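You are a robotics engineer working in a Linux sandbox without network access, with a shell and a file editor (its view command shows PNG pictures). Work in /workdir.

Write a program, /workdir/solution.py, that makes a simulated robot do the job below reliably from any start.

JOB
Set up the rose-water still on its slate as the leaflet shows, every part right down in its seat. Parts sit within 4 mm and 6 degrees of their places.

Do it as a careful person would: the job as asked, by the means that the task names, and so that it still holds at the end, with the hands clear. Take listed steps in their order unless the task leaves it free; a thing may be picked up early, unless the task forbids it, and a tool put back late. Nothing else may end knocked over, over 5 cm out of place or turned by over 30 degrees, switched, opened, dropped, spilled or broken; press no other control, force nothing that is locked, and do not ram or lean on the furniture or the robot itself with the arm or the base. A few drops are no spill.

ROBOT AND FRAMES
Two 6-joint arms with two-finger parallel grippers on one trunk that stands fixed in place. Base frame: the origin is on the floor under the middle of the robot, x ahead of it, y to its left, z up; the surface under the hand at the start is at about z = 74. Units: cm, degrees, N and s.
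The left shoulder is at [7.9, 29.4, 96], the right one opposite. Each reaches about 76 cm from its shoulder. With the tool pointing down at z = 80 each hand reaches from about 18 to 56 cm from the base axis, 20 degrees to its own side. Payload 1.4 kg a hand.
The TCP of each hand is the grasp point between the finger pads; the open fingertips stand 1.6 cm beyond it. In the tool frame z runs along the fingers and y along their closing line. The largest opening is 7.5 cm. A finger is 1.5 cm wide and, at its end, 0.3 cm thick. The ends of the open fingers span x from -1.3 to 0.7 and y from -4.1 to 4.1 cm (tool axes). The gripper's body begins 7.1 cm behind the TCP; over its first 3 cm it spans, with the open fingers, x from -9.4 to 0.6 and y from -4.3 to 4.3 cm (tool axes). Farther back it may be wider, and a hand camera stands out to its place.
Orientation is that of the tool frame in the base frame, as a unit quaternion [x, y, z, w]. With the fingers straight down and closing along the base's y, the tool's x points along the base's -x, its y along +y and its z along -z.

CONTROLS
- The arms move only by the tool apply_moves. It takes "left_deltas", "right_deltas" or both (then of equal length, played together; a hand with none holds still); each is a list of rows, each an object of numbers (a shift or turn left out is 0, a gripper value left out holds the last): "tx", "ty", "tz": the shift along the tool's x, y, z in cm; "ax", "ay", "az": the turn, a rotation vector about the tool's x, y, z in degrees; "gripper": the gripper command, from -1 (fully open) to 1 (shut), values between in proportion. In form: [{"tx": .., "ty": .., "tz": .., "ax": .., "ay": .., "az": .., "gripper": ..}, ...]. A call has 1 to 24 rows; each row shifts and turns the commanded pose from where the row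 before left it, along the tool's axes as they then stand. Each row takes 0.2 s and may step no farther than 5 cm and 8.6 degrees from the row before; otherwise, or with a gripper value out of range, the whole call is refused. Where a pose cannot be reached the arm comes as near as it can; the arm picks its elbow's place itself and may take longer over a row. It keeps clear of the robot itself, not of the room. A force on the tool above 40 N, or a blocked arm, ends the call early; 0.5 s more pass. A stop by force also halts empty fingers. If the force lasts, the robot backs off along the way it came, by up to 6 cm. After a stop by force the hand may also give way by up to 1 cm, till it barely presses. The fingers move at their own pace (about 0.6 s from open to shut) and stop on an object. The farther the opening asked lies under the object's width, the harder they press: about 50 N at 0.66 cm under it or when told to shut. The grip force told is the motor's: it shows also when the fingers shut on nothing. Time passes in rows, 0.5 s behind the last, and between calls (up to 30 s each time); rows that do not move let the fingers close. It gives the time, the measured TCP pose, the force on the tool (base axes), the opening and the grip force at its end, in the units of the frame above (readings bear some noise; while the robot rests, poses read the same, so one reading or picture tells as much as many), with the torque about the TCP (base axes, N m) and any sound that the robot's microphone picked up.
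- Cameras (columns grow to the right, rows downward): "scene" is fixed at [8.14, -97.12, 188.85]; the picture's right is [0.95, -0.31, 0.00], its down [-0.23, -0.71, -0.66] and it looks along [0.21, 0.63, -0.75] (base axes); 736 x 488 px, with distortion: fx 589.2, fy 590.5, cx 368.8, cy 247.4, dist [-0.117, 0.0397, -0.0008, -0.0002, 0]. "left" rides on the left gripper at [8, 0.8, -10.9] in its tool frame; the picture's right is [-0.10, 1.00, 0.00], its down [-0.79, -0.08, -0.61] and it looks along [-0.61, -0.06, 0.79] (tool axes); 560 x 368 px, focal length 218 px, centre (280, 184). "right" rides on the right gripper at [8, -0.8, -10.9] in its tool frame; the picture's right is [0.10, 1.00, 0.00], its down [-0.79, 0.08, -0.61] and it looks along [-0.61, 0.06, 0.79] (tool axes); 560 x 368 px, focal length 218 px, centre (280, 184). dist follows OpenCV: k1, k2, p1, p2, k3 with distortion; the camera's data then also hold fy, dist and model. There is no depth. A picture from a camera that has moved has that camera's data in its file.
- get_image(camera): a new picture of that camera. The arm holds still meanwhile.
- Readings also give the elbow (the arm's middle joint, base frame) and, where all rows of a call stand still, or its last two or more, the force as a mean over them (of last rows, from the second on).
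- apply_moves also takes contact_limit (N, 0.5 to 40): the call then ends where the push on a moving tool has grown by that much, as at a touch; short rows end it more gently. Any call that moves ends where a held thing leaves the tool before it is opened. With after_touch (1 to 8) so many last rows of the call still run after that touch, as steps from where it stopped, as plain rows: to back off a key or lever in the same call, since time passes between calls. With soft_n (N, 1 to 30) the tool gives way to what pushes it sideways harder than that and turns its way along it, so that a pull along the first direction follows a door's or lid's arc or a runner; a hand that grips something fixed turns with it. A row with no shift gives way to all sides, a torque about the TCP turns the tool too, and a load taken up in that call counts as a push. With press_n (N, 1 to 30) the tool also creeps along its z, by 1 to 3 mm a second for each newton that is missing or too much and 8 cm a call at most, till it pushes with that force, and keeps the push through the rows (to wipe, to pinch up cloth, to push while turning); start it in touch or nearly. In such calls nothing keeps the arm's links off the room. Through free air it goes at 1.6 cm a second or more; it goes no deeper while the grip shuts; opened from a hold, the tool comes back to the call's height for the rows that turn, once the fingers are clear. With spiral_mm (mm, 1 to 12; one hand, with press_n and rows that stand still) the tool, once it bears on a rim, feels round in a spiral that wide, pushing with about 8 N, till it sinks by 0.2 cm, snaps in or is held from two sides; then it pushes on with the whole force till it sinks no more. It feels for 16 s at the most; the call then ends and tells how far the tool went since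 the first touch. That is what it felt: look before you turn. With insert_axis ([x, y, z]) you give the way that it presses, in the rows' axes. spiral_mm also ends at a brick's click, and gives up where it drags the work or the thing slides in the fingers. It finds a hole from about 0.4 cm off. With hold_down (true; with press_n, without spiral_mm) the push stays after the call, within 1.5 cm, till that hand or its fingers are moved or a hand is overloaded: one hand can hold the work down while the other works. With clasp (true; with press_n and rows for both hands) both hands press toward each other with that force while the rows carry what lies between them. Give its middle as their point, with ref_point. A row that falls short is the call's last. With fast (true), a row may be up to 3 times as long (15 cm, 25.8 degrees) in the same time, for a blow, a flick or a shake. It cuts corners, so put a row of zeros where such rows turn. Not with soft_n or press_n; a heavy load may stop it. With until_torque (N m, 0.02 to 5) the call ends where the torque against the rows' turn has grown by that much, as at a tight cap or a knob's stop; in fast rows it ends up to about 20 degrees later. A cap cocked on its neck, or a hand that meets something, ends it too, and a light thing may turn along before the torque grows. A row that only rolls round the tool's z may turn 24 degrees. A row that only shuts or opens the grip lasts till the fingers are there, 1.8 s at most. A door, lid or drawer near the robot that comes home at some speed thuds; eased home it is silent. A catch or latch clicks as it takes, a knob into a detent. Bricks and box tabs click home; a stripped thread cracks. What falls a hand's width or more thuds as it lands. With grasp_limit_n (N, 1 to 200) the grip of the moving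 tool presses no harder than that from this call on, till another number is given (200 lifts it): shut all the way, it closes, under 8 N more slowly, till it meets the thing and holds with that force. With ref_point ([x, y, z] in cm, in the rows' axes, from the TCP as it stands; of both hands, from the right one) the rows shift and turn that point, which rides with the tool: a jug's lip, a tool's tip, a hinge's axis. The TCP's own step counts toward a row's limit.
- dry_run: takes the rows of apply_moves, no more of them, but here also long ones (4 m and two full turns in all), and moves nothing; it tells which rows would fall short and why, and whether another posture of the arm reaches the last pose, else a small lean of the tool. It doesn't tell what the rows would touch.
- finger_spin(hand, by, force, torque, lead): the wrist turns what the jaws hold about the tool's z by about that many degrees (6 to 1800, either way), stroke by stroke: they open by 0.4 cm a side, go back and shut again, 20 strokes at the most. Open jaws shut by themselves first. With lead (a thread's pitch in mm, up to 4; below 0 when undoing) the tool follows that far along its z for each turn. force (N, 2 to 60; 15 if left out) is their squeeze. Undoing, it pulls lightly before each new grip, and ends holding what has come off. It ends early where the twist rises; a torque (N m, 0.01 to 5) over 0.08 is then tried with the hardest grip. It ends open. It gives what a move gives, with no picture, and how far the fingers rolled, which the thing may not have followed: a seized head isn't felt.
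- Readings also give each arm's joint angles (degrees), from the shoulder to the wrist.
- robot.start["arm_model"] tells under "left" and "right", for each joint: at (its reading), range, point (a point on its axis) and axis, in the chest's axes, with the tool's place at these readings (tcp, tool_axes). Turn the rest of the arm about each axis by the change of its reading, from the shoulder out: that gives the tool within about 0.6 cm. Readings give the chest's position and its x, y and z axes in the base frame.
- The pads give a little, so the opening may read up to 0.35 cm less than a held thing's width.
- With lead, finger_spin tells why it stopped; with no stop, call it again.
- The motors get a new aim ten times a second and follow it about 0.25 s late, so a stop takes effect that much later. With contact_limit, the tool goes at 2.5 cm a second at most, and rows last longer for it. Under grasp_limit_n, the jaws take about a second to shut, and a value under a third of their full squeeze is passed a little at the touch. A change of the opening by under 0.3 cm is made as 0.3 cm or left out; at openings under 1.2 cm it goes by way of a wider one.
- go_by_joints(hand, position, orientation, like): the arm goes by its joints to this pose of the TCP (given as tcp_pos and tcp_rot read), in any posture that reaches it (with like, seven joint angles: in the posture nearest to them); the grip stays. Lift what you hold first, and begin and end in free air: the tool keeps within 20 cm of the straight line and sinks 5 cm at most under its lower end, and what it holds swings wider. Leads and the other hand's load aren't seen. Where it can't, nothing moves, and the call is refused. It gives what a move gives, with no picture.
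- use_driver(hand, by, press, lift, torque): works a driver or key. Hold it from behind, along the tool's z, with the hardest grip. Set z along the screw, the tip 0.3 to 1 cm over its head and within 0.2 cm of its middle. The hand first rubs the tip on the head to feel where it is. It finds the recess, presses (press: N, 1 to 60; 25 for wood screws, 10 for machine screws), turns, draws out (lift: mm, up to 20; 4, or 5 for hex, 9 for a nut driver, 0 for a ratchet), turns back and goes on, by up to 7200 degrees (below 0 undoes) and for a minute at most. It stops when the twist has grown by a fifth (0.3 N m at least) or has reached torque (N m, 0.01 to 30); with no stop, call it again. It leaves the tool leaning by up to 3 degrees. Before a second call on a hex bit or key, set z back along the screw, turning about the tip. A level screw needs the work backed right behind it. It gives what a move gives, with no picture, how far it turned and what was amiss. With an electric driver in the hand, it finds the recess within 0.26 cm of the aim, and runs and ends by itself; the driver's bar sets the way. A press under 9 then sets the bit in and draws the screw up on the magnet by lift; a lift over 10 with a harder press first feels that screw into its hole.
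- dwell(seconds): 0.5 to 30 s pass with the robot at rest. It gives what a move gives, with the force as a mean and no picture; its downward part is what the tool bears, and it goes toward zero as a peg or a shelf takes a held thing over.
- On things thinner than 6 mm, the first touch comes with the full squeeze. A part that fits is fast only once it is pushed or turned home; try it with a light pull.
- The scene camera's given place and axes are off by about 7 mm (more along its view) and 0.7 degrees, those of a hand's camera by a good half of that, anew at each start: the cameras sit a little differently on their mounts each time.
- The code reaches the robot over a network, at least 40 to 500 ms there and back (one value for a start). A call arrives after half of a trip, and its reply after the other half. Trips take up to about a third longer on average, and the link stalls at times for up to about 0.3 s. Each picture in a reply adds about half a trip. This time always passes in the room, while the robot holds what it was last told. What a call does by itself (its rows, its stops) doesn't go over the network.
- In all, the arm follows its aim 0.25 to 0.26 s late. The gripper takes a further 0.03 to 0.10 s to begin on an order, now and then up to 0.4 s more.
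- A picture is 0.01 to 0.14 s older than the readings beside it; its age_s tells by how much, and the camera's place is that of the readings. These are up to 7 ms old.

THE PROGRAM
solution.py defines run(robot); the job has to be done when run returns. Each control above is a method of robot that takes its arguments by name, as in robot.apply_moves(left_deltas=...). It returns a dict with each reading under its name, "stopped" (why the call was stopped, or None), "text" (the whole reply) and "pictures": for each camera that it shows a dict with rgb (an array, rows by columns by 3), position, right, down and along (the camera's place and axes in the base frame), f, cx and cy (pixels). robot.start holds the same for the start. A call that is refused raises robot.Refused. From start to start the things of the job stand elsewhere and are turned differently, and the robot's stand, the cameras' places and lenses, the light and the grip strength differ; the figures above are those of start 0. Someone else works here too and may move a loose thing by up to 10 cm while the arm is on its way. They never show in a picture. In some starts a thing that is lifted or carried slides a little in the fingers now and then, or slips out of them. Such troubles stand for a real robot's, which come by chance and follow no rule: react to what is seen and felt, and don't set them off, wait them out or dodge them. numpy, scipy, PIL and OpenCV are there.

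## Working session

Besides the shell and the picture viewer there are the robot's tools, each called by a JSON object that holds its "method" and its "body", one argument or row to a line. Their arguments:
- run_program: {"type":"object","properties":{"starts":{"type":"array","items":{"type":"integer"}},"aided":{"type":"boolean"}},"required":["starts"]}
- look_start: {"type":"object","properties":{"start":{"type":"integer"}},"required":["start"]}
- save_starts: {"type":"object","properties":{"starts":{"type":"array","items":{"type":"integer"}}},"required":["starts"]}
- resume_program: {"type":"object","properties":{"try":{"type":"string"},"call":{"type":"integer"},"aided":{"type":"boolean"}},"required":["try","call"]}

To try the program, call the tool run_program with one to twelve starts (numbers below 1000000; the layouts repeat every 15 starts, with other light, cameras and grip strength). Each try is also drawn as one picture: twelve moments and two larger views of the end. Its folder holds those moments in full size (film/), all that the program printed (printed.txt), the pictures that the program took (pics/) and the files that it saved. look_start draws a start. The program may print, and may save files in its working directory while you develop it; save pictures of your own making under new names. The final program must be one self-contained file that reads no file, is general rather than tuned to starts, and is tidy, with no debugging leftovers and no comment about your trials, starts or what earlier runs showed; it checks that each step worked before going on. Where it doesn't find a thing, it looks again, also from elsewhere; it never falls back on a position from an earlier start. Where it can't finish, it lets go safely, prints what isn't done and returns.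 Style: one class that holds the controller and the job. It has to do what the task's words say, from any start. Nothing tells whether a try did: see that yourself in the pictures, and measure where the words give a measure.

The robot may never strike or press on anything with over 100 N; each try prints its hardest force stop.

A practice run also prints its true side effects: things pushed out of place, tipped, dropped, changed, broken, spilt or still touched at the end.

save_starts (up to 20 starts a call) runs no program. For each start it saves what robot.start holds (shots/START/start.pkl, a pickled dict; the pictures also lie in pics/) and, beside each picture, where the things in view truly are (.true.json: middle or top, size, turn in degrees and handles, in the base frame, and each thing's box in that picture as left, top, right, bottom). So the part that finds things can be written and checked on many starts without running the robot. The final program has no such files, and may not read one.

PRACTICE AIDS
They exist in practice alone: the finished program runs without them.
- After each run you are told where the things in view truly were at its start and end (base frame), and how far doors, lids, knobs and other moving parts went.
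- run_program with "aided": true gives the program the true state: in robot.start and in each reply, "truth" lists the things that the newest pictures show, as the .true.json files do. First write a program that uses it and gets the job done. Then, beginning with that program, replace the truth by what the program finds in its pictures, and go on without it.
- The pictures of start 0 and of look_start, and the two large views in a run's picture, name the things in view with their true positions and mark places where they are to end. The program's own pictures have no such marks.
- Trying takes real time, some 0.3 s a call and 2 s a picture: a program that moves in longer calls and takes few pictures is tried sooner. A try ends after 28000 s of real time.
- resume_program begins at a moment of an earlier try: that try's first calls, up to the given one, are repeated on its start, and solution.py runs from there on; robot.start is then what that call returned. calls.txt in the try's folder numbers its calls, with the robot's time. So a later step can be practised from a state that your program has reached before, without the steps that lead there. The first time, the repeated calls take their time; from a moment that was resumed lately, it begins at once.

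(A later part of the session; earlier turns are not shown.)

```bash
cd /workdir && cat src/a_geo.py src/b_models.py src/c_arm.py
```

```text
"""Sets up the rose-water still on its slate in the order of the leaflet.

Every part has a small solid model. The hand cameras' pictures are matched against the models' edges, and one
Kalman filter keeps both the parts' poses and the arms' own errors. A planner picks grasps and paths that keep
clear of everything seen. Each part is lined up over its seat under both cameras, lowered, let go and checked.
Units are cm and degrees; twists hold cm and radians.
"""
from types import SimpleNamespace as Record

import cv2
import numpy as np
from scipy.linalg import block_diag
from scipy.ndimage import maximum_filter, maximum_filter1d
from scipy.sparse.csgraph import dijkstra
from scipy.spatial import ConvexHull, cKDTree
from scipy.spatial.transform import Rotation

X, Y, Z = np.eye(3)
inv, norm = np.linalg.inv, np.linalg.norm


# ---------------------------------------------------------------------------------------------------- poses

def unit(v):
    v = np.asarray(v, float)
    return v / np.maximum(norm(v, axis=-1, keepdims=True), 1e-12)


def skew(v):
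    return np.cross(np.eye(3), v)


def turn(axis, degrees):
    """The rotation about an axis, or one for each angle of an array."""
    K, a = skew(unit(axis)), np.radians(degrees)[..., None, None]
    return np.eye(3) + np.sin(a) * K + (1 - np.cos(a)) * (K @ K)


def pose(p=(0, 0, 0), R=np.eye(3)):
    p, R = np.asarray(p, float), np.asarray(R)
    T = np.zeros(np.broadcast_shapes(p.shape[:-1], R.shape[:-2]) + (4, 4))
    T[..., :3, :3], T[..., :3, 3], T[..., 3, 3] = R, p, 1
    return T


def spin(degrees):
    return pose(R=turn(Z, degrees))


def carry(T, points):
    return np.asarray(points, float) @ np.swapaxes(T[..., :3, :3], -1, -2) + T[..., None, :3, 3]


def twist(v, pivot=np.zeros(3)):
    R = Rotation.from_rotvec(v[3:]).as_matrix()
    return pose(v[:3] + pivot - R @ pivot, R)


def untwist(T):
    return np.r_[T[:3, 3], Rotation.from_matrix(T[:3, :3]).as_rotvec()]


def adjoint(T):
    R = T[:3, :3]
    return np.block([[R, skew(T[:3, 3]) @ R], [np.zeros((3, 3)), R]])


def angle(a, b):
    return np.degrees(np.arccos(np.clip((unit(a) * unit(b)).sum(-1), -1, 1)))


def grid(*axes):
    return np.stack(np.meshgrid(*axes, indexing='ij'), -1).reshape(-1, len(axes))


def ring(count):
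    a = (np.arange(count) + 0.5) * 2 * np.pi / count
    return np.c_[np.cos(a), np.sin(a), np.zeros(count)]


def spread(points, spacing):
    """Indices of a subset of the points that lie about so far apart."""
    return np.unique(np.floor(points / spacing).astype(int), axis=0, return_index=True)[1]


# --------------------------------------------------------------------------------------------------- solids

def segment_distance(points, a, b):
    d = b - a
    length2 = (d * d).sum(1)
    along = points @ d.T - (a * d).sum(1)
    t = np.clip(along / length2, 0, 1)
    square = (points ** 2).sum(1)[:, None] - 2 * points @ a.T + (a * a).sum(1) - t * (2 * along - t * length2)
    return np.sqrt(np.maximum(square.min(1), 0))


def lathe(paint, profile, at=(0, 0, 0)):
    """A turned solid; the profile lists radius, height, radius, height ... with the outer side going up."""
    a = np.reshape(np.array(profile, float), (-1, 2))
    b, at = np.roll(a, -1, 0), np.array(at, float)
    real = (a[:, 0] > 0) | (b[:, 0] > 0)
    normal = unit((b - a)[:, ::-1] * [1, -1])
    sharp = (normal * np.roll(normal, 1, 0)).sum(1) < 0.85
    creases, hoops, skin = [], [], []
    for i in np.flatnonzero(real):
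        if sharp[i] and a[i, 0] > 0:
            c = ring(int(14 + 14 * a[i, 0]))
            creases.append(np.c_[at + c * a[i, 0] + Z * a[i, 1], np.cross(Z, c)])
        j = (i + 1) % len(a)
        first = normal[i] if sharp[i] else unit(normal[i] + normal[i - 1])
        last = normal[i] if sharp[j] else unit(normal[i] + normal[j])
        count = int(norm(b[i] - a[i]) / 0.25 + 0.7)
        for k in range(count):
            t = (k + 0.5) / count
            (r, z), n = a[i] + t * (b[i] - a[i]), unit(first + t * (last - first))
            if n[0] > 0.05:
                hoops.append(np.r_[at + Z * z, Z, r, n])
            if k % 2 == 0:
                c = ring(int(5 + 11 * r))
                skin.append(np.c_[at + c * r + Z * z, c * n[0] + Z * n[1]])
    step, low = 0.025, np.array([0, a[:, 1].min() - 1.5])
    size = ((a.max(0) + 1.5 - low) / step).astype(int)
    q = low + (grid(*map(np.arange, size)) + 0.5) * step
    slope = (b[:, 0] - a[:, 0]) / np.where(a[:, 1] == b[:, 1], 1, b[:, 1] - a[:, 1])
    crossed = ((a[:, 1] > q[:, 1:]) != (b[:, 1] > q[:, 1:])) & (q[:, :1] < a[:, 0] + (q[:, 1:] - a[:, 1]) * slope)
    table = (segment_distance(q, a[real], b[real]) * (1 - 2 * (crossed.sum(1) % 2))).reshape(size)

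    def distance(points):
        r, z = np.hypot(points[:, 0] - at[0], points[:, 1] - at[1]) / step, (points[:, 2] - at[2] - low[1]) / step
        i, j = np.minimum(r, size[0] - 1), np.clip(z, 0, size[1] - 1)
        near, beyond = table[i.astype(int), j.astype(int)], np.hypot(r - i, z - j) * step
        return np.where(beyond > 0, np.sqrt(near ** 2 + beyond * (beyond + 2.9)), near)

    return Record(paint=paint, creases=creases, hoops=hoops, skin=skin, distance=distance)


def tube(paint, radius, path):
    """A round bar along a path."""
    path = np.reshape(np.array(path, float), (-1, 3))
    run = np.r_[0, np.cumsum(norm(np.diff(path, axis=0), axis=1))]
    centres = np.array([np.interp(np.arange(0.15, run[-1], 0.35), run, c) for c in path.T]).T
    axes = unit(np.gradient(centres, axis=0))
    u = unit(np.cross(axes, [0.61, 0.53, 0.59]))
    normals = [(c * u + s * np.cross(axes, u))[::2] for c, s, _ in ring(6)]
    return Record(paint=paint, creases=[], hoops=[np.r_[c, a, radius, 1, 0] for c, a in zip(centres, axes)],
                  skin=[np.c_[centres[::2] + radius * n, n] for n in normals],
                  distance=lambda points: segment_distance(points, path[:-1], path[1:]) - radius)


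def block(paint, corners):
    """The convex solid round the corners."""
    corners = np.reshape(np.array(corners, float), (-1, 3))
    hull = ConvexHull(corners)
    planes = hull.equations
    creases, skin = [], []
    for i, face in enumerate(hull.simplices):
        for k, j in enumerate(hull.neighbors[i]):
            if j > i and planes[i, :3] @ planes[j, :3] < 0.9:
                a, b = corners[np.delete(face, k)]
                count = int(norm(b - a) ** 0.75 / 0.3) + 1
                t = (np.arange(count)[:, None] + 0.5) / count
                creases.append(np.c_[a + t * (b - a), np.tile(unit(b - a), (count, 1))])
        a, b, c = corners[face]
        count = int(norm(np.cross(b - a, c - a)) ** 0.9) + 1
        w = (np.arange(1, count + 1)[:, None] * [0.7549, 0.5698] + 0.5) % 1
        w = np.where(w.sum(1, keepdims=True) > 1, 1 - w, w)
        skin.append(np.c_[a + w @ [b - a, c - a], np.tile(planes[i, :3], (count, 1))])
    planes = np.unique(planes.round(6), axis=0)
    low, high = corners.min(0), corners.max(0)

    def distance(points):
        d = (points @ planes[:, :3].T + planes[:, 3]).max(1)
        return np.where(d > 0, np.maximum(d, norm(points - np.clip(points, low, high), axis=1)), d)

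    return Record(paint=paint, creases=creases, hoops=[], skin=skin, distance=distance)


def box(paint, *spans):
    return block(paint, grid(*spans))


def solid(*pieces):
    """Joins pieces into one body with its sharp edges, smooth hoops, surface points and distance function."""
    def distance(points):
        return np.min([p.distance(points) for p in pieces], axis=0)

    def gather(field, width):
        rows = [np.vstack(getattr(p, field) + [np.zeros((0, width))]) for p in pieces]
        return np.vstack(rows), np.repeat([p.paint for p in pieces], [len(r) for r in rows])

    creases, hoops, (skin, paint) = gather('creases', 6)[0], gather('hoops', 9)[0], gather('skin', 6)
    outer = distance(skin[:, :3] + 0.05 * skin[:, 3:]) > 0
    cloud = np.vstack([creases[:, :3], skin[outer, :3]])
    low, high = cloud.min(0), cloud.max(0)
    return Record(creases=creases, hoops=hoops, skin=skin[outer], paint=paint[outer], distance=distance, cloud=cloud,
                  low=low, high=high, centre=(low + high) / 2, radius=norm(cloud - (low + high) / 2, axis=1).max())


def outline(body, eye):
    """Points and tangents of the edges that a body could show to an eye given in the body's frame."""
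    centre, axis, r, nr, nz = np.split(body.hoops, [3, 6, 7, 8], axis=1)
    height = ((eye - centre) * axis).sum(1, keepdims=True)
    out = eye - centre - height * axis
    cos = (r - nz * height / nr) / np.maximum(norm(out, axis=1, keepdims=True), 1e-6)
    rows = [body.creases]
    for side in (1, -1):
        radial = cos * unit(out) + side * np.sqrt(np.maximum(1 - cos ** 2, 0)) * np.cross(axis, unit(out))
        points = centre + r * radial
        rows.append(np.c_[points, unit(np.cross(nr * radial + nz * axis, points - eye))][abs(cos[:, 0]) < 1])
    return np.vstack(rows)


def blocked(body, eye, points, margin=0.0):
    """Whether the body, grown by the margin, stands between each point and the eye (all in the body's frame)."""
    far = norm(eye - points, axis=1)
    ray = (eye - points) / far[:, None] + 1e-9
    a, b = (body.low - margin - 0.1 - points) / ray, (body.high + margin + 0.1 - points) / ray
    t, end = np.maximum(np.minimum(a, b).max(1), 0.1), np.minimum(np.maximum(a, b).min(1), far)
    hit = np.zeros(len(points), bool)
    live = np.flatnonzero(t < end)
    while len(live):
        d = body.distance(points[live] + t[live, None] * ray[live]) - margin
        hit[live] = d < -0.02
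        t[live] += np.maximum(d, 0.08)
        live = live[~hit[live] & (t[live] < end[live])]
    return hit


# ------------------------------------------------------------------------------------------------ the things

TABLE = 74.0
SLATE, SOCKETS, STEPPED, DRILLED, LEAFLET = 'slate base', (90, 210, 330), 'stepped rest', 'drilled rest', 'leaflet'
BURNER, BOTTLE, WICK, CONE = 'spirit burner', 'receiving bottle', 'wick holder', 'steel drip cone'
STOVE, TRIPOD, BOILER, POT = 'black stove ring', 'black tripod', 'copper boiler', 'cooler pot'
SIEVE, COIL, COLUMN, HELMET = 'petal sieve', 'cooling coil', 'petal column', 'copper helmet'
PIPE, DIAL = 'vapour pipe', 'dial thermometer'


def make_bodies():
    """The solid of each thing, standing upright on its origin."""
    turns = np.linspace(0, 4, 57)
    helix = np.c_[3.35 * np.cos(2 * np.pi * turns), 3.35 * np.sin(2 * np.pi * turns), 3.7 + 1.025 * turns]
    feet = [turn(Z, a) @ X * 4.7 for a in SOCKETS]
    return {
        SLATE: solid(
            box('slate', (-14.95, 14.95), (-7.45, 7.45), (0, 1.6)),
            *[lathe('brass', [r, 1.6, r + 0.3, 1.6, r + 0.3, 2.1, r, 2.1], x * X)
              for r, x in ((5.55, -7.5), (2.8, -7.5), (2.0, 8.5))],
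            *[lathe('brass', [.42, 1.6, .8, 1.6, .8, 2.6, .66, 2.6, .42, 2.33], f + 8.5 * X) for f in feet]),
        LEAFLET: solid(block('white', [(x, y + d, z) for x in (-20.5, 20.5) for y, z in ((0, 0), (13.6, 24.6))
                                       for d in (0, 0.3)])),
        STOVE: solid(lathe('black', [5.15, 0, 5.38, 0, 5.38, 7.75, 5.5, 7.75, 5.5, 8, 5.15, 8])),
        TRIPOD: solid(
            lathe('black', [3.4, 10.8, 5.2, 10.8, 5.2, 11.3, 4.6, 11.3, 4.6, 11.8, 4.3, 11.8, 4.3, 11.3, 3.4, 11.3]),
            *[lathe('black', [0, 0, .32, 0, .32, 10.8, 0, 10.8], f) for f in feet]),
        BOILER: solid(
            lathe('copper', [0, 0, 4.95, 0, 4.95, .8, 5.8, .85, 5.95, 1.3, 6.05, 2.8, 5.85, 4.5, 5.5, 5.55, 5.1, 6,
                             4.4, 6.45, 2.95, 7.1, 2.95, 8.8, 2.7, 8.8, 2.7, 7, 2.25, 7, 2.25, 6.7, 0, 6.7]),
            *[tube('brass', .22, [s * 5.6, -1.4, 4.75, s * 8.05, -1.4, 5.8, s * 8.05, 1.4, 5.8, s * 5.6, 1.4, 4.75])
              for s in (1, -1)]),
        POT: solid(lathe('copper', [.52, 0, 4.12, 0, 4.12, 7.4, 4.2, 7.4, 4.2, 7.6, 3.95, 7.6, 3.95, .3, 1.12, .3,
                                    1.12, 1, .68, 1, .52, .8])),
        DRILLED: solid(box('wood', (-12.25, 12.25), (-3.5, 3.5), (0, 3.4))),
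        STEPPED: solid(box('wood', (-10.2, 10.2), (-2.4, 2.4), (0, 1.8)),
                       box('wood', (-10.2, -5.8), (-2.4, 2.4), (0, 6.8))),
        PIPE: solid(
            lathe('copper', [0, 5, .5, 5, .5, 6.2, .65, 6.2, .65, 10.1, .38, 10.1, .3, 9.9, .3, 8, 0, 8], -8 * X),
            lathe('brass', [0, 6.2, .95, 6.2, .95, 6.55, 0, 6.55], -8 * X),
            tube('copper', .57, [-7.4, 0, 7.66, -4, 0, 8, 6.6, 0, 5.4, 7.6, 0, 4.7, 8, 0, 3.55, 8, 0, 1.75]),
            lathe('brass', [0, 1.2, .95, 1.2, .95, 1.55, 0, 1.55], 8 * X),
            lathe('copper', [0, 0, .5, 0, .5, 1.2, 0, 1.2], 8 * X)),
        HELMET: solid(lathe('copper', [0, 0, 2.6, 0, 2.6, .8, 3.05, .8, 3.05, 1, 2.85, 1, 3.4, 1.8, 3.6, 2.3, 3.6, 2.75,
                                       3.4, 3.3, 2.85, 4.1, 2, 4.7, .95, 5.2, .95, 6.8, .77, 6.8, .62, 6.6, .62, 5.2,
                                       0, 5.2])),
        COLUMN: solid(lathe('copper', [2.35, 0, 2.6, 0, 2.6, .8, 3.05, .8, 3.05, 1, 2.87, 1, 2.87, 5.6, 2.97, 5.6,
                                       2.97, 5.8, 2.68, 5.8, 2.68, 1, 2.35, 1])),
        COIL: solid(
            lathe('copper', [0, 0, .43, 0, .43, 2.6, 0, 2.6]),
            lathe('brass', [0, 2.6, 1, 2.6, 1, 3.2, 0, 3.2]),
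            tube('copper', .35, np.vstack([[0.6, 0, 3.05], helix, [0.6, 0, 8.95]])),
            lathe('brass', [0, 8.9, .65, 8.9, .95, 9.4, .95, 11.8, .78, 11.8, .63, 11.6, .63, 10, 0, 10])),
        BURNER: solid(lathe('brass', [0, 0, 2.7, 0, 2.7, 2.1, 2.55, 2.3, 1.2, 2.6, 1.2, 3.2, .9, 3.2, .78, 3.05,
                                      .78, 2, 0, 2])),
        SIEVE: solid(lathe('copper', [0, 0, 2.6, 0, 2.6, .25, 0, .25]),
                     lathe('brass', [0, .25, .35, .25, .35, 1.55, .6, 1.55, .6, 2.7, .52, 2.8, 0, 2.8])),
        BOTTLE: solid(lathe('glass', [0, 0, 1.88, 0, 1.88, 4.25, .92, 5.4, .92, 6.6, .65, 6.6, .65, 4.5, 0, 4.5])),
        DIAL: solid(lathe('steel', [0, 0, .2, 0, .2, 2.1, 1.75, 2.1, 1.75, 3.05, 0, 3.05]),
                    lathe('white', [0, 3, 1.62, 3, 1.62, 3.1, 0, 3.1])),
        CONE: solid(lathe('steel', [0, 0, .45, 0, .45, 1.8, 1, 1.8, 1, 2, 2, 3, 2, 3.8, 1.88, 3.8, 1.88, 3.1,
                                    .27, 1.9, 0, 1.9])),
        WICK: solid(lathe('brass', [0, 0, .65, 0, .65, 1, 1.1, 1, 1.1, 1.85, .4, 1.85, .4, 2.3, 0, 2.3]),
                    lathe('white', [0, 2.3, .33, 2.3, .33, 2.9, 0, 2.9])),
    }


def make_finger(side):
    """One finger in the tool's frame, with its pad at y = 0."""
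    cuts = [[(x, side * y, z) for x in across for y in through] for z, across, through in (
        (1.38, (0, .6), (-.08, .21)), (.8, (-.67, .68), (-.06, .28)), (-1.5, (-2.92, .68), (.05, .71)),
        (-6.3, (-7.1, .72), (.34, 2.65)))]
    finger = solid(*[block('black', a + b) for a, b in zip(cuts, cuts[1:])])
    finger.creases = finger.creases[(abs(finger.creases[:, 5]) > 0.1) | (finger.creases[:, 2] > 1.3)]
    return finger


# --------------------------------------------------------------------------------------------------- the arms

UPPER_ARM, FOREARM, FOREARM_BEND, WRIST = 26.4, 25.224, 13.76, 7.4
HAND = np.array([4.41, 0, 16.63])
DOWN = np.diag([-1.0, 1, -1])
LOWEST, HIGHEST = np.array([-85, -60, 21, -85, 18, -114]), np.array([85, 112, 168, 85, 162, 114])
FINGER_BALLS, HAND_BALLS, ARM_BALLS = 54, 75, 84
STICTION = np.array([0.27, 0.9, 0.75, 0.75, 0.25, 0.3])


def forward(arm, q):
    """The tool's pose at joint angles q, and a point on each joint's axis and its direction."""
    q = np.moveaxis(np.asarray(q, float), -1, 0)
    plane = turn(Z, -arm.side * q[0])
    lower = plane @ turn(Y, q[1] + q[2] + q[3] - 180)
    R = lower @ turn(X, arm.side * (q[4] - 90)) @ turn(Z, arm.side * q[5]) @ DOWN
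    shoulder = arm.root + 2 * plane[..., 0]
    elbow = shoulder + UPPER_ARM * (plane @ turn(Y, q[1]))[..., 2]
    wrist = elbow + FOREARM * (plane @ turn(Y, q[1] + q[2] - FOREARM_BEND))[..., 2]
    hand = wrist - WRIST * lower[..., 2]
    points = [arm.root + 0 * hand, shoulder, elbow, wrist, hand, hand]
    axes = [-arm.side * plane[..., 2], *[plane[..., 1]] * 3, arm.side * lower[..., 0], -arm.side * R[..., 2]]
    return pose(hand + R @ HAND, R), np.stack(points, -2), np.stack(axes, -2)


def backward(arm, T):
    """The joint angles for tool poses; nan where they are out of reach."""
    R = T[..., :3, :3]
    hand = T[..., :3, 3] - R @ HAND - arm.root
    heading = np.degrees(np.arctan2(hand[..., 1], hand[..., 0]))
    M = turn(Z, -heading) @ R @ DOWN
    pitch = np.arctan2(M[..., 0, 2], M[..., 2, 2]) + np.pi
    out = np.hypot(hand[..., 0], hand[..., 1]) - 2 - WRIST * np.sin(pitch)
    up = hand[..., 2] - WRIST * np.cos(pitch)
    cos = (out ** 2 + up ** 2 - UPPER_ARM ** 2 - FOREARM ** 2) / (2 * UPPER_ARM * FOREARM)
    bend = np.arccos(np.where(abs(cos) <= 1, cos, np.nan))
    lean = np.degrees(np.arctan2(out, up) - np.arctan2(FOREARM * np.sin(bend), UPPER_ARM + FOREARM * cos))
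    elbow = np.degrees(bend) + FOREARM_BEND
    return np.stack([-arm.side * heading, lean, elbow, np.degrees(pitch) - lean - elbow,
                     90 - arm.side * np.degrees(np.arcsin(np.clip(M[..., 1, 2], -1, 1))),
                     arm.side * np.degrees(np.arctan2(M[..., 1, 0], M[..., 1, 1]))], -1)


def burden(arm, q):
    """Roughly the torque of the arm's own weight on each joint, in N m."""
    T, points, axes = forward(arm, q)
    masses = [(points[..., j:j + 2, :].mean(-2), kg, j) for j, kg in ((1, 1.4), (2, 0.9), (3, 0.45))]
    masses.append((points[..., 4, :] + 6 * T[..., :3, 2], 1.0, 4))
    return sum((axes * np.cross(at[..., None, :] - points, -0.0981 * kg * Z)).sum(-1) * (np.arange(6) <= last)
               for at, kg, last in masses)


def tool_turn(heading, pitch, roll=0.0):
    """The tool leaning by pitch from straight down toward a heading, with its camera below."""
    return turn(Z, heading) @ turn(Y, -np.asarray(pitch)) @ DOWN @ turn(Z, roll)


def strain(q):
    """How awkward postures are; inf at the joints' ends."""
    spare = np.minimum(q - LOWEST, HIGHEST - q)
    cost = (np.maximum(1 - spare / 14, 0) ** 2).sum(-1) + ((q[..., 4] - 90) / 90) ** 2 + (q[..., 5] / 150) ** 2
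    return np.where((spare > 0).all(-1), cost, np.inf)


def hand_balls(side, width):
    """Balls that fill a hand, in the tool's frame: x, y, z, radius and the gap each should keep."""
    balls = []
    for z in (1.47, 0.8, 0.1, -0.7, -1.5, -2.4, -3.5, -4.8, -6.2):
        r, front, back, gap = (np.interp(-z, [-1.6, 1.5, 6.3], v) for v in
                               ([.13, .38, 1.3], [.62, .7, .7], [-.2, -2.9, -7.1], [.3, .5, 1]))
        balls += [(x, s * (width / 2 + r), z, r, gap) for x in np.linspace(back + r, front - r, 3) for s in (1, -1)]
    balls += [(x, y, -8.5, 1.7, 1.2) for x in (-1, -3.3, -5.6, -7.9) for y in (-3.2, 0, 3.2)]
    balls += [(x, 0.1 * side * x, -13 + 0.15 * x, 0.8, 1.2) for x in (0, 1.5, 3, 4.5, 6, 7.5)]
    return np.array(balls + [(8.6, 0.85 * side, -11.7, 1.45, 1), (-4.4, 0, -12.5, 3.4, 1.5), (-4.4, 0, -16.6, 4.3, 2)])


def link_balls(joints):
    """Balls along the forearm and the upper arm, given the points on the joints' axes."""
    shares = np.array([(0, 0, 1 - t, t) for t in np.linspace(1, 0, 6)] + [(0, t, 1 - t, 0) for t in (.25, .5, .75)])
    centres = shares @ joints[..., :4, :]
    return np.concatenate([centres, np.broadcast_to([4.4, 2], centres.shape[:-1] + (2,))], -1)
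```

```bash
cd /workdir && cat src/d_image.py src/e_grips.py src/f_class.py
```

```text
# ------------------------------------------------------------------------------------------------- pictures

def project(view, points):
    return points[..., :2] / np.maximum(points[..., 2:], 1e-3) * view.f + view.middle


def in_frame(view, points):
    pixels = project(view, points)
    return (points[..., 2] > 3) & (pixels > 3).all(-1) & (pixels < view.size - 4).all(-1)


def lookup(image, pixels, *layer):
    """The values at the nearest pixels of an image, or of the given layers of a stack."""
    column, row = (np.clip(pixels[..., i] + 0.5, 0, image.shape[-1 - i] - 1).astype(int) for i in (0, 1))
    return image[(*layer, row, column)]


def sample(image, pixels):
    flat = pixels.reshape(-1, 2).astype(np.float32)
    padded = np.resize(flat, (len(flat) // 4096 + 1, 4096, 2))
    values = cv2.remap(image, padded, None, cv2.INTER_CUBIC, borderMode=cv2.BORDER_REPLICATE)
    return values.reshape(-1, 3)[:len(flat)].reshape(pixels.shape[:-1] + (3,))


def tones(rgb):
    """Brightness and two colour differences, scaled so that their edges compare."""
    r, g, b = np.moveaxis(cv2.GaussianBlur(rgb.astype(np.float32), (0, 0), 0.5), 2, 0)
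    return np.dstack([0.3 * r + 0.55 * g + 0.15 * b, 1.2 * (r - g), 0.9 * (g - b)])


def edge_normals(view, T, edges):
    """Where a body's edge points fall in the picture, and the normals there; T is its pose from the camera."""
    pixels = project(view, carry(T, edges[:, :3]))
    return pixels, unit(project(view, carry(T, edges[:, :3] + 0.01 * edges[:, 3:])) - pixels)[:, ::-1] * [1, -1]


def edge_peaks(image, pixels, normals, reach=4):
    """For each pixel the offsets along its normal at which the picture has an edge, and their weights."""
    t = np.arange(-reach - 1, reach + 1.1, 0.5)
    tangents = normals[:, ::-1] * [1, -1]
    lines = pixels[:, None] + t[:, None] * normals[:, None]
    left, mid, right = (sample(image, lines + s * tangents[:, None]) for s in (-0.8, 0, 0.8))
    profile = (left + mid + right) / 3
    slope = norm(profile[:, 2:] - profile[:, :-2], axis=2)
    across = 1.6 * norm(right - left, axis=2)[:, 2:-2]
    before, here, after = slope[:, :-2], slope[:, 1:-1], slope[:, 2:]
    floor = 2.5 + 0.04 * np.maximum(profile[:, 2:-2, 0], 0)
    peak = (here > before) & (here >= after) & (here > 0.4 * maximum_filter1d(here, 11, axis=1))
    weight = peak * here ** 2 / (here ** 2 + floor ** 2 + across ** 2) * np.sqrt(here / (here + 4 * floor))
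    offset = t[2:-2] + 0.25 * np.clip((after - before) / np.maximum(2 * here - before - after, 1e-6), -1, 1)
    best = np.argsort(-weight, axis=1)[:, :4]
    return np.take_along_axis(offset, best, 1), np.take_along_axis(weight, best, 1)


def edge_maps(view, blur):
    """How clearly each pixel lies on an edge of each of eight directions."""
    if not view.maps:
        gx, gy = cv2.Sobel(view.tones, -1, 1, 0) / 8, cv2.Sobel(view.tones, -1, 0, 1) / 8
        xx, xy, yy = (gx * gx).sum(2), (gx * gy).sum(2), (gy * gy).sum(2)
        floor = (3 + 0.05 * view.tones[..., 0]) ** 2
        along = [xx * np.cos(a) ** 2 + xy * np.sin(2 * a) + yy * np.sin(a) ** 2 for a in np.arange(8) * np.pi / 8]
        view.maps[0] = np.array([a / (a + floor + 6 * (xx + yy - a)) for a in along], np.float16)
    if blur not in view.maps:
        side = 2 * int(4 * blur + 3) + 1
        view.maps[blur] = np.array([cv2.GaussianBlur(m, (0, 0), blur) - cv2.blur(m, (side, side))
                                    for m in view.maps[0].astype(np.float32)], np.float16)
    return view.maps[blur]


def crowding(pixels):
    """Weights that make each stretch of edge count alike, however many points fall on it."""
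    return 1 / cKDTree(pixels).query_ball_point(pixels, 2.5, return_length=True)


def match_edges(sights, covariance, rng, tries=2500):
    """The twist, within a covariance, that best lays a body's edges on the edges of some pictures.

    Each sight is a view, the body's pose from its camera, and the edge points that show there.
    """
    probes = []
    for view, T, edges in sights:
        pixels, normals = edge_normals(view, T, edges)
        weights = crowding(pixels)
        some = rng.random(len(edges)) < weights * 420 / len(sights) / weights.sum()
        heading = np.round(np.arctan2(normals[some, 1], normals[some, 0]) * 8 / np.pi).astype(int) % 8
        probes.append((view, T, edges[some, :3], heading))
    root = np.linalg.cholesky(covariance + 1e-10 * np.eye(6))
    best, draws = np.zeros((1, 6)), rng.normal(size=(tries, 6))
    for blur in (3.5, 3.5, 2, 2, 2, 1, 1, 1):
        draws = np.vstack([best, draws])
        twists = draws @ root.T
        moves = pose(twists[:, :3], Rotation.from_rotvec(twists[:, 3:]).as_matrix())
        score = np.hstack([lookup(edge_maps(view, blur), project(view, carry(T @ moves, points)), heading)
                           for view, T, points, heading in probes]).mean(1, dtype=np.float32)
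        best = draws[np.argsort(0.002 / blur * (draws ** 2).sum(1) - score)[:30]]
        scatter = np.linalg.cholesky(np.cov(best.T) + 1e-4 * np.eye(6))
        draws = best[rng.integers(len(best), size=tries // 3)] + 0.6 * rng.normal(size=(tries // 3, 6)) @ scatter.T
    return root @ best[:4].mean(0)


def pixel_slopes(view, T, points, normals):
    """How far each edge point moves along its normal for each twist of its body."""
    seen = carry(T, points)
    pull = np.c_[normals, -(normals * seen[:, :2]).sum(1) / seen[:, 2]] * view.f / seen[:, 2:] @ T[:3, :3]
    return np.c_[pull, np.cross(points, pull)]


# --------------------------------------------------------------------------------------------- seats and grips

def step(part, base, x, z, fit, clear, turns=0):
    """A part sits at x, z on its base, enters it by fit, comes down from clear above, and has so many like turns."""
    return Record(part=part, base=base, seat=pose([x, 0, z]), fit=fit, clear=clear, turns=turns)


STEPS = {s.part: s for s in (
    step(BURNER, SLATE, -7.5, 1.6, 0.5, 3), step(BOTTLE, SLATE, 8.5, 1.6, 0.5, 3.5),
    step(WICK, BURNER, 0, 2.2, 1.0, 3.5), step(CONE, BOTTLE, 0, 4.8, 1.8, 4.3),
    step(STOVE, SLATE, -7.5, 1.6, 0.5, 7.5), step(TRIPOD, SLATE, 8.5, 1.6, 1.0, 11, turns=3),
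    step(BOILER, STOVE, 0, 7.2, 0.8, 3.3, turns=2), step(POT, TRIPOD, 0, 11.3, 0.5, 3),
    step(SIEVE, BOILER, 0, 7.0, 1.8, 4.3), step(COIL, POT, 0, -1.6, 2.6, 11.5),
    step(COLUMN, BOILER, 0, 8.0, 0.8, 4), step(HELMET, COLUMN, 0, 5.0, 0.8, 3.3),
    step(PIPE, HELMET, 8, 0.6, 1.2, 3.5, turns=1), step(DIAL, PIPE, -8, 8.0, 2.1, 4.2))}

# Where a part can be held: a frame whose z runs along what is pinched, how far aside the pads meet, their gap.
HOLDS = {
    BURNER: [(pose(1.55 * Z), 0, 5.4)], BOTTLE: [(pose(3.2 * Z), 0, 3.76), (pose(6.05 * Z), 0, 1.84)],
    WICK: [(pose(1.65 * Z), 0, 2.2)], CONE: [(pose(3.4 * Z), 0, 4)],
    STOVE: [(pose(7 * Z), side * 5.3, 0.3) for side in (1, -1)],
    TRIPOD: [(pose(11.1 * Z), side * 4.3, 1.8) for side in (1, -1)],
    BOILER: [(pose(8.2 * Z), 0, 5.9)], POT: [(pose(6.6 * Z), side * 4.05, 0.22) for side in (1, -1)],
    SIEVE: [(pose(2.25 * Z), 0, 1.2)], COIL: [(pose(10.8 * Z), 0, 1.9)],
    COLUMN: [(pose(z * Z), 0, 5.74) for z in (3.2, 4.6)], HELMET: [(pose(6.1 * Z), 0, 1.9)],
    PIPE: [(pose([-8, 0, 9.3]), 0, 1.3), (pose([8, 0, 2.7]), 0, 1.14), (pose([0, 0, 7.02], turn(Y, 103.8)), 0, 1.14)],
    DIAL: [(pose(2.6 * Z), 0, 3.5)]}
SPINS, APPROACH = 36, 5.5


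def make_grips(name):
    """The hand's poses in a part's frame, by spin and kind, with each kind's gap between the pads and its cost."""
    pitches = np.arange(-170, 181, 10) if name == PIPE else np.arange(-110, 111, 5)
    kinds = [(frame, pose(aside * Y, tool_turn(0, pitch)) @ pose(-depth * Z), gap, depth ** 2 * 0.5)
             for frame, aside, gap in HOLDS[name] for pitch in pitches for depth in (0, 0.6, 1.1)]
    frames, local, gaps, costs = map(np.array, zip(*kinds))
    return Record(T=frames @ spin(np.arange(SPINS)[:, None] * 360 / SPINS) @ local, gap=gaps, cost=costs)


def opening(gap, spare=3.0):
    return np.minimum(gap + spare, 7.5)


def resting_poses(name, body):
    """The poses in which a part lies still on a flat top at z = 0, the upright one first."""
    if name == PIPE:
        return [pose(0.8 * Z, turn(X, side)) for side in (90, -90)]
    r, z = np.hypot(*body.cloud[:, :2].T), body.cloud[:, 2]
    outlines = np.r_[np.c_[r, z], np.c_[-r, z]].round(2)
    hull, weight = ConvexHull(outlines), np.array([0, body.skin[:, 2].mean()])
    poses = {0: np.eye(4)}
    for (a, b), (nr, nz, offset) in zip(outlines[hull.simplices], hull.equations):
        if nr > -0.01 and (weight - a) @ (b - a) > 0 and (weight - b) @ (a - b) > 0 and norm(b - a) > 1:
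            tilt = np.degrees(np.arctan2(abs(nr), -nz))
            poses.setdefault(round(tilt / 6), pose(-offset * Z, turn(Y, tilt)))
    return list(poses.values())


def box_distance(points, low, high):
    return norm(points - np.clip(points, low, high), axis=-1)


def ball_distance(points, balls):
    square = (points ** 2).sum(1)[:, None] - 2 * points @ balls[:, :3].T + (balls[:, :3] ** 2).sum(1)
    return (np.sqrt(np.maximum(square, 0)) - balls[:, 3]).min(1)


# ---------------------------------------------------------------------------------------------------- the job

def sigmas(shift, degrees):
    """The covariance of a twist with these spreads, given for all three axes or for each."""
    return np.diag(np.r_[np.broadcast_to(shift, 3), np.radians(np.broadcast_to(degrees, 3))] ** 2)


ARM_ERRORS = [np.diag(np.radians([0.8, 0.8, 0.8, 3.5, 3.5, 2.5]) ** 2),
              np.diag(np.radians([0.05, 0.06, 0.1, 0.5, 0.7, 0.3]) ** 2),
              sigmas(0.9, 0.9), sigmas(0.07, 0.22), sigmas(0.35, 0.45)]
WANDER = slice(18, 24)


class Setback(Exception):
    """A step didn't go as planned."""


class StillBuilder:
    """Sees, plans and moves for the whole job."""

    def __init__(self, robot):
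        self.robot = robot
        self.rng = np.random.default_rng(1)
        self.fingers = {side: make_finger(side) for side in (1, -1)}
        self.palm = solid(box('black', (-9.6, 1), (-6.4, 6.4), (-11, -6.2)))
        self.things = {name: Record(name=name, body=body, T=None, holder=None, at=slice(60 + 6 * i, 66 + 6 * i))
                       for i, (name, body) in enumerate(make_bodies().items())}
        for name in STEPS:
            self.things[name].grips = make_grips(name)
        self.arms = [Record(name=name, side=side, root=np.array([6, 30 * side, 96.0]), at=slice(at, at + 30),
                            held=None, sag=np.zeros(6), seen_at=np.eye(4))
                     for name, side, at in (('left', 1, 0), ('right', -1, 30))]
        self.x = np.zeros(60 + 6 * len(self.things))
        self.P = block_diag(*ARM_ERRORS * 2, np.zeros((len(self.x) - 60,) * 2))
        self.seated = []
        self.read(robot.start)
        for arm in self.arms:
            arm.aim = arm.q
            arm.mount = inv(forward(arm, arm.q)[0]) @ self.camera_reading(robot.start['pictures'][arm.name])

    # ------------------------------------------------------------------------------------------ what is known
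    # The state holds five sixes for each arm (joint offsets, joint give under load, the base's place, a slowly
    # wandering rest and the camera's mount) and a twist for each thing, which rides with the hand that holds it.

    def read(self, reply):
        for arm in self.arms:
            turned = Rotation.from_quat(reply[arm.name + '_tcp_rot']).as_matrix()
            arm.q = backward(arm, pose(reply[arm.name + '_tcp_pos'], turned))
            if np.isnan(arm.q).any():
                arm.q = np.delete(np.array(reply[arm.name + '_joint angles'], float), 2)
            arm.width = reply[arm.name + '_grip_width']
        return reply

    @staticmethod
    def camera_reading(picture):
        axes = np.array([picture['right'], picture['down'], picture['along']], float).T
        return pose(picture['position'], Rotation.from_matrix(axes).as_matrix())

    def other(self, arm):
        return self.arms[arm is self.arms[0]]

    def posture(self, arm, q):
        """The hand's true pose at joint readings q, and the true points and axes of the joints."""
        offsets, give, base, wander, _ = self.x[arm.at].reshape(5, 6)
        T, points, axes = forward(arm, q + np.degrees(offsets + give * burden(arm, q)))
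        base = twist(base, arm.root)
        return base @ T @ twist(wander), carry(base, points), axes

    def hand(self, arm):
        return self.posture(arm, arm.q)[0]

    def joints_for(self, arm, T):
        """The joint readings at which the hand truly has the poses T."""
        offsets, give, base, wander, _ = self.x[arm.at].reshape(5, 6)
        q = backward(arm, inv(twist(base, arm.root)) @ T @ inv(twist(wander)))
        q = np.where(q[..., 2:3] > FOREARM_BEND + 7, q, np.nan) - np.degrees(offsets)
        return q - np.degrees(give * burden(arm, q))

    def hand_link(self, arm, q):
        """The hand's pose, and its twist in the base frame for each change of the state."""
        T, points, axes = self.posture(arm, q)
        joints = np.c_[np.cross(points, axes), axes].T
        A = np.zeros((6, len(self.x)))
        A[:, arm.at][:, :24] = np.hstack([joints, joints * burden(arm, q), adjoint(pose(arm.root)), adjoint(T)])
        return T, A

    def linked(self, parent, T, at):
        """The pose and twists of something that sits at T on a parent, with its own twist in the state."""
        T, A = parent[0] @ T @ twist(self.x[at]), parent[1].copy()
        A[:, at] = adjoint(T)
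        return T, A

    def parent_link(self, arm):
        return self.hand_link(arm, arm.q) if arm else (np.eye(4), np.zeros((6, len(self.x))))

    def place(self, thing):
        return self.hand(thing.holder) @ thing.T if thing.holder else thing.T

    def settle_state(self):
        for thing in self.things.values():
            if thing.T is not None:
                thing.T = thing.T @ twist(self.x[thing.at])
            self.x[thing.at] = 0

    def put(self, thing, T, covariance):
        """Starts a thing's estimate afresh."""
        thing.T = T
        self.P[thing.at], self.P[:, thing.at] = 0, 0
        self.loosen(thing, covariance)

    def loosen(self, thing, covariance):
        self.P[thing.at, thing.at] += covariance

    def hand_over(self, thing, arm):
        """From now on the thing rides with that arm's hand, or with none."""
        T, A = self.linked(self.parent_link(thing.holder), thing.T, thing.at)
        parent = self.parent_link(arm)
        F = np.eye(len(self.x))
        F[thing.at] = adjoint(inv(T)) @ (A - parent[1])
        self.P = F @ self.P @ F.T
        (arm or thing.holder).held = thing if arm else None
        thing.T, thing.holder = inv(parent[0]) @ T, arm

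    def learn(self, A, error, noise):
        """Takes in a measurement that is off by the error and changes by A with the state."""
        gain = self.P @ A.T @ inv(A @ self.P @ A.T + noise)
        self.x += gain @ error
        self.P = self.P - gain @ A @ self.P
```

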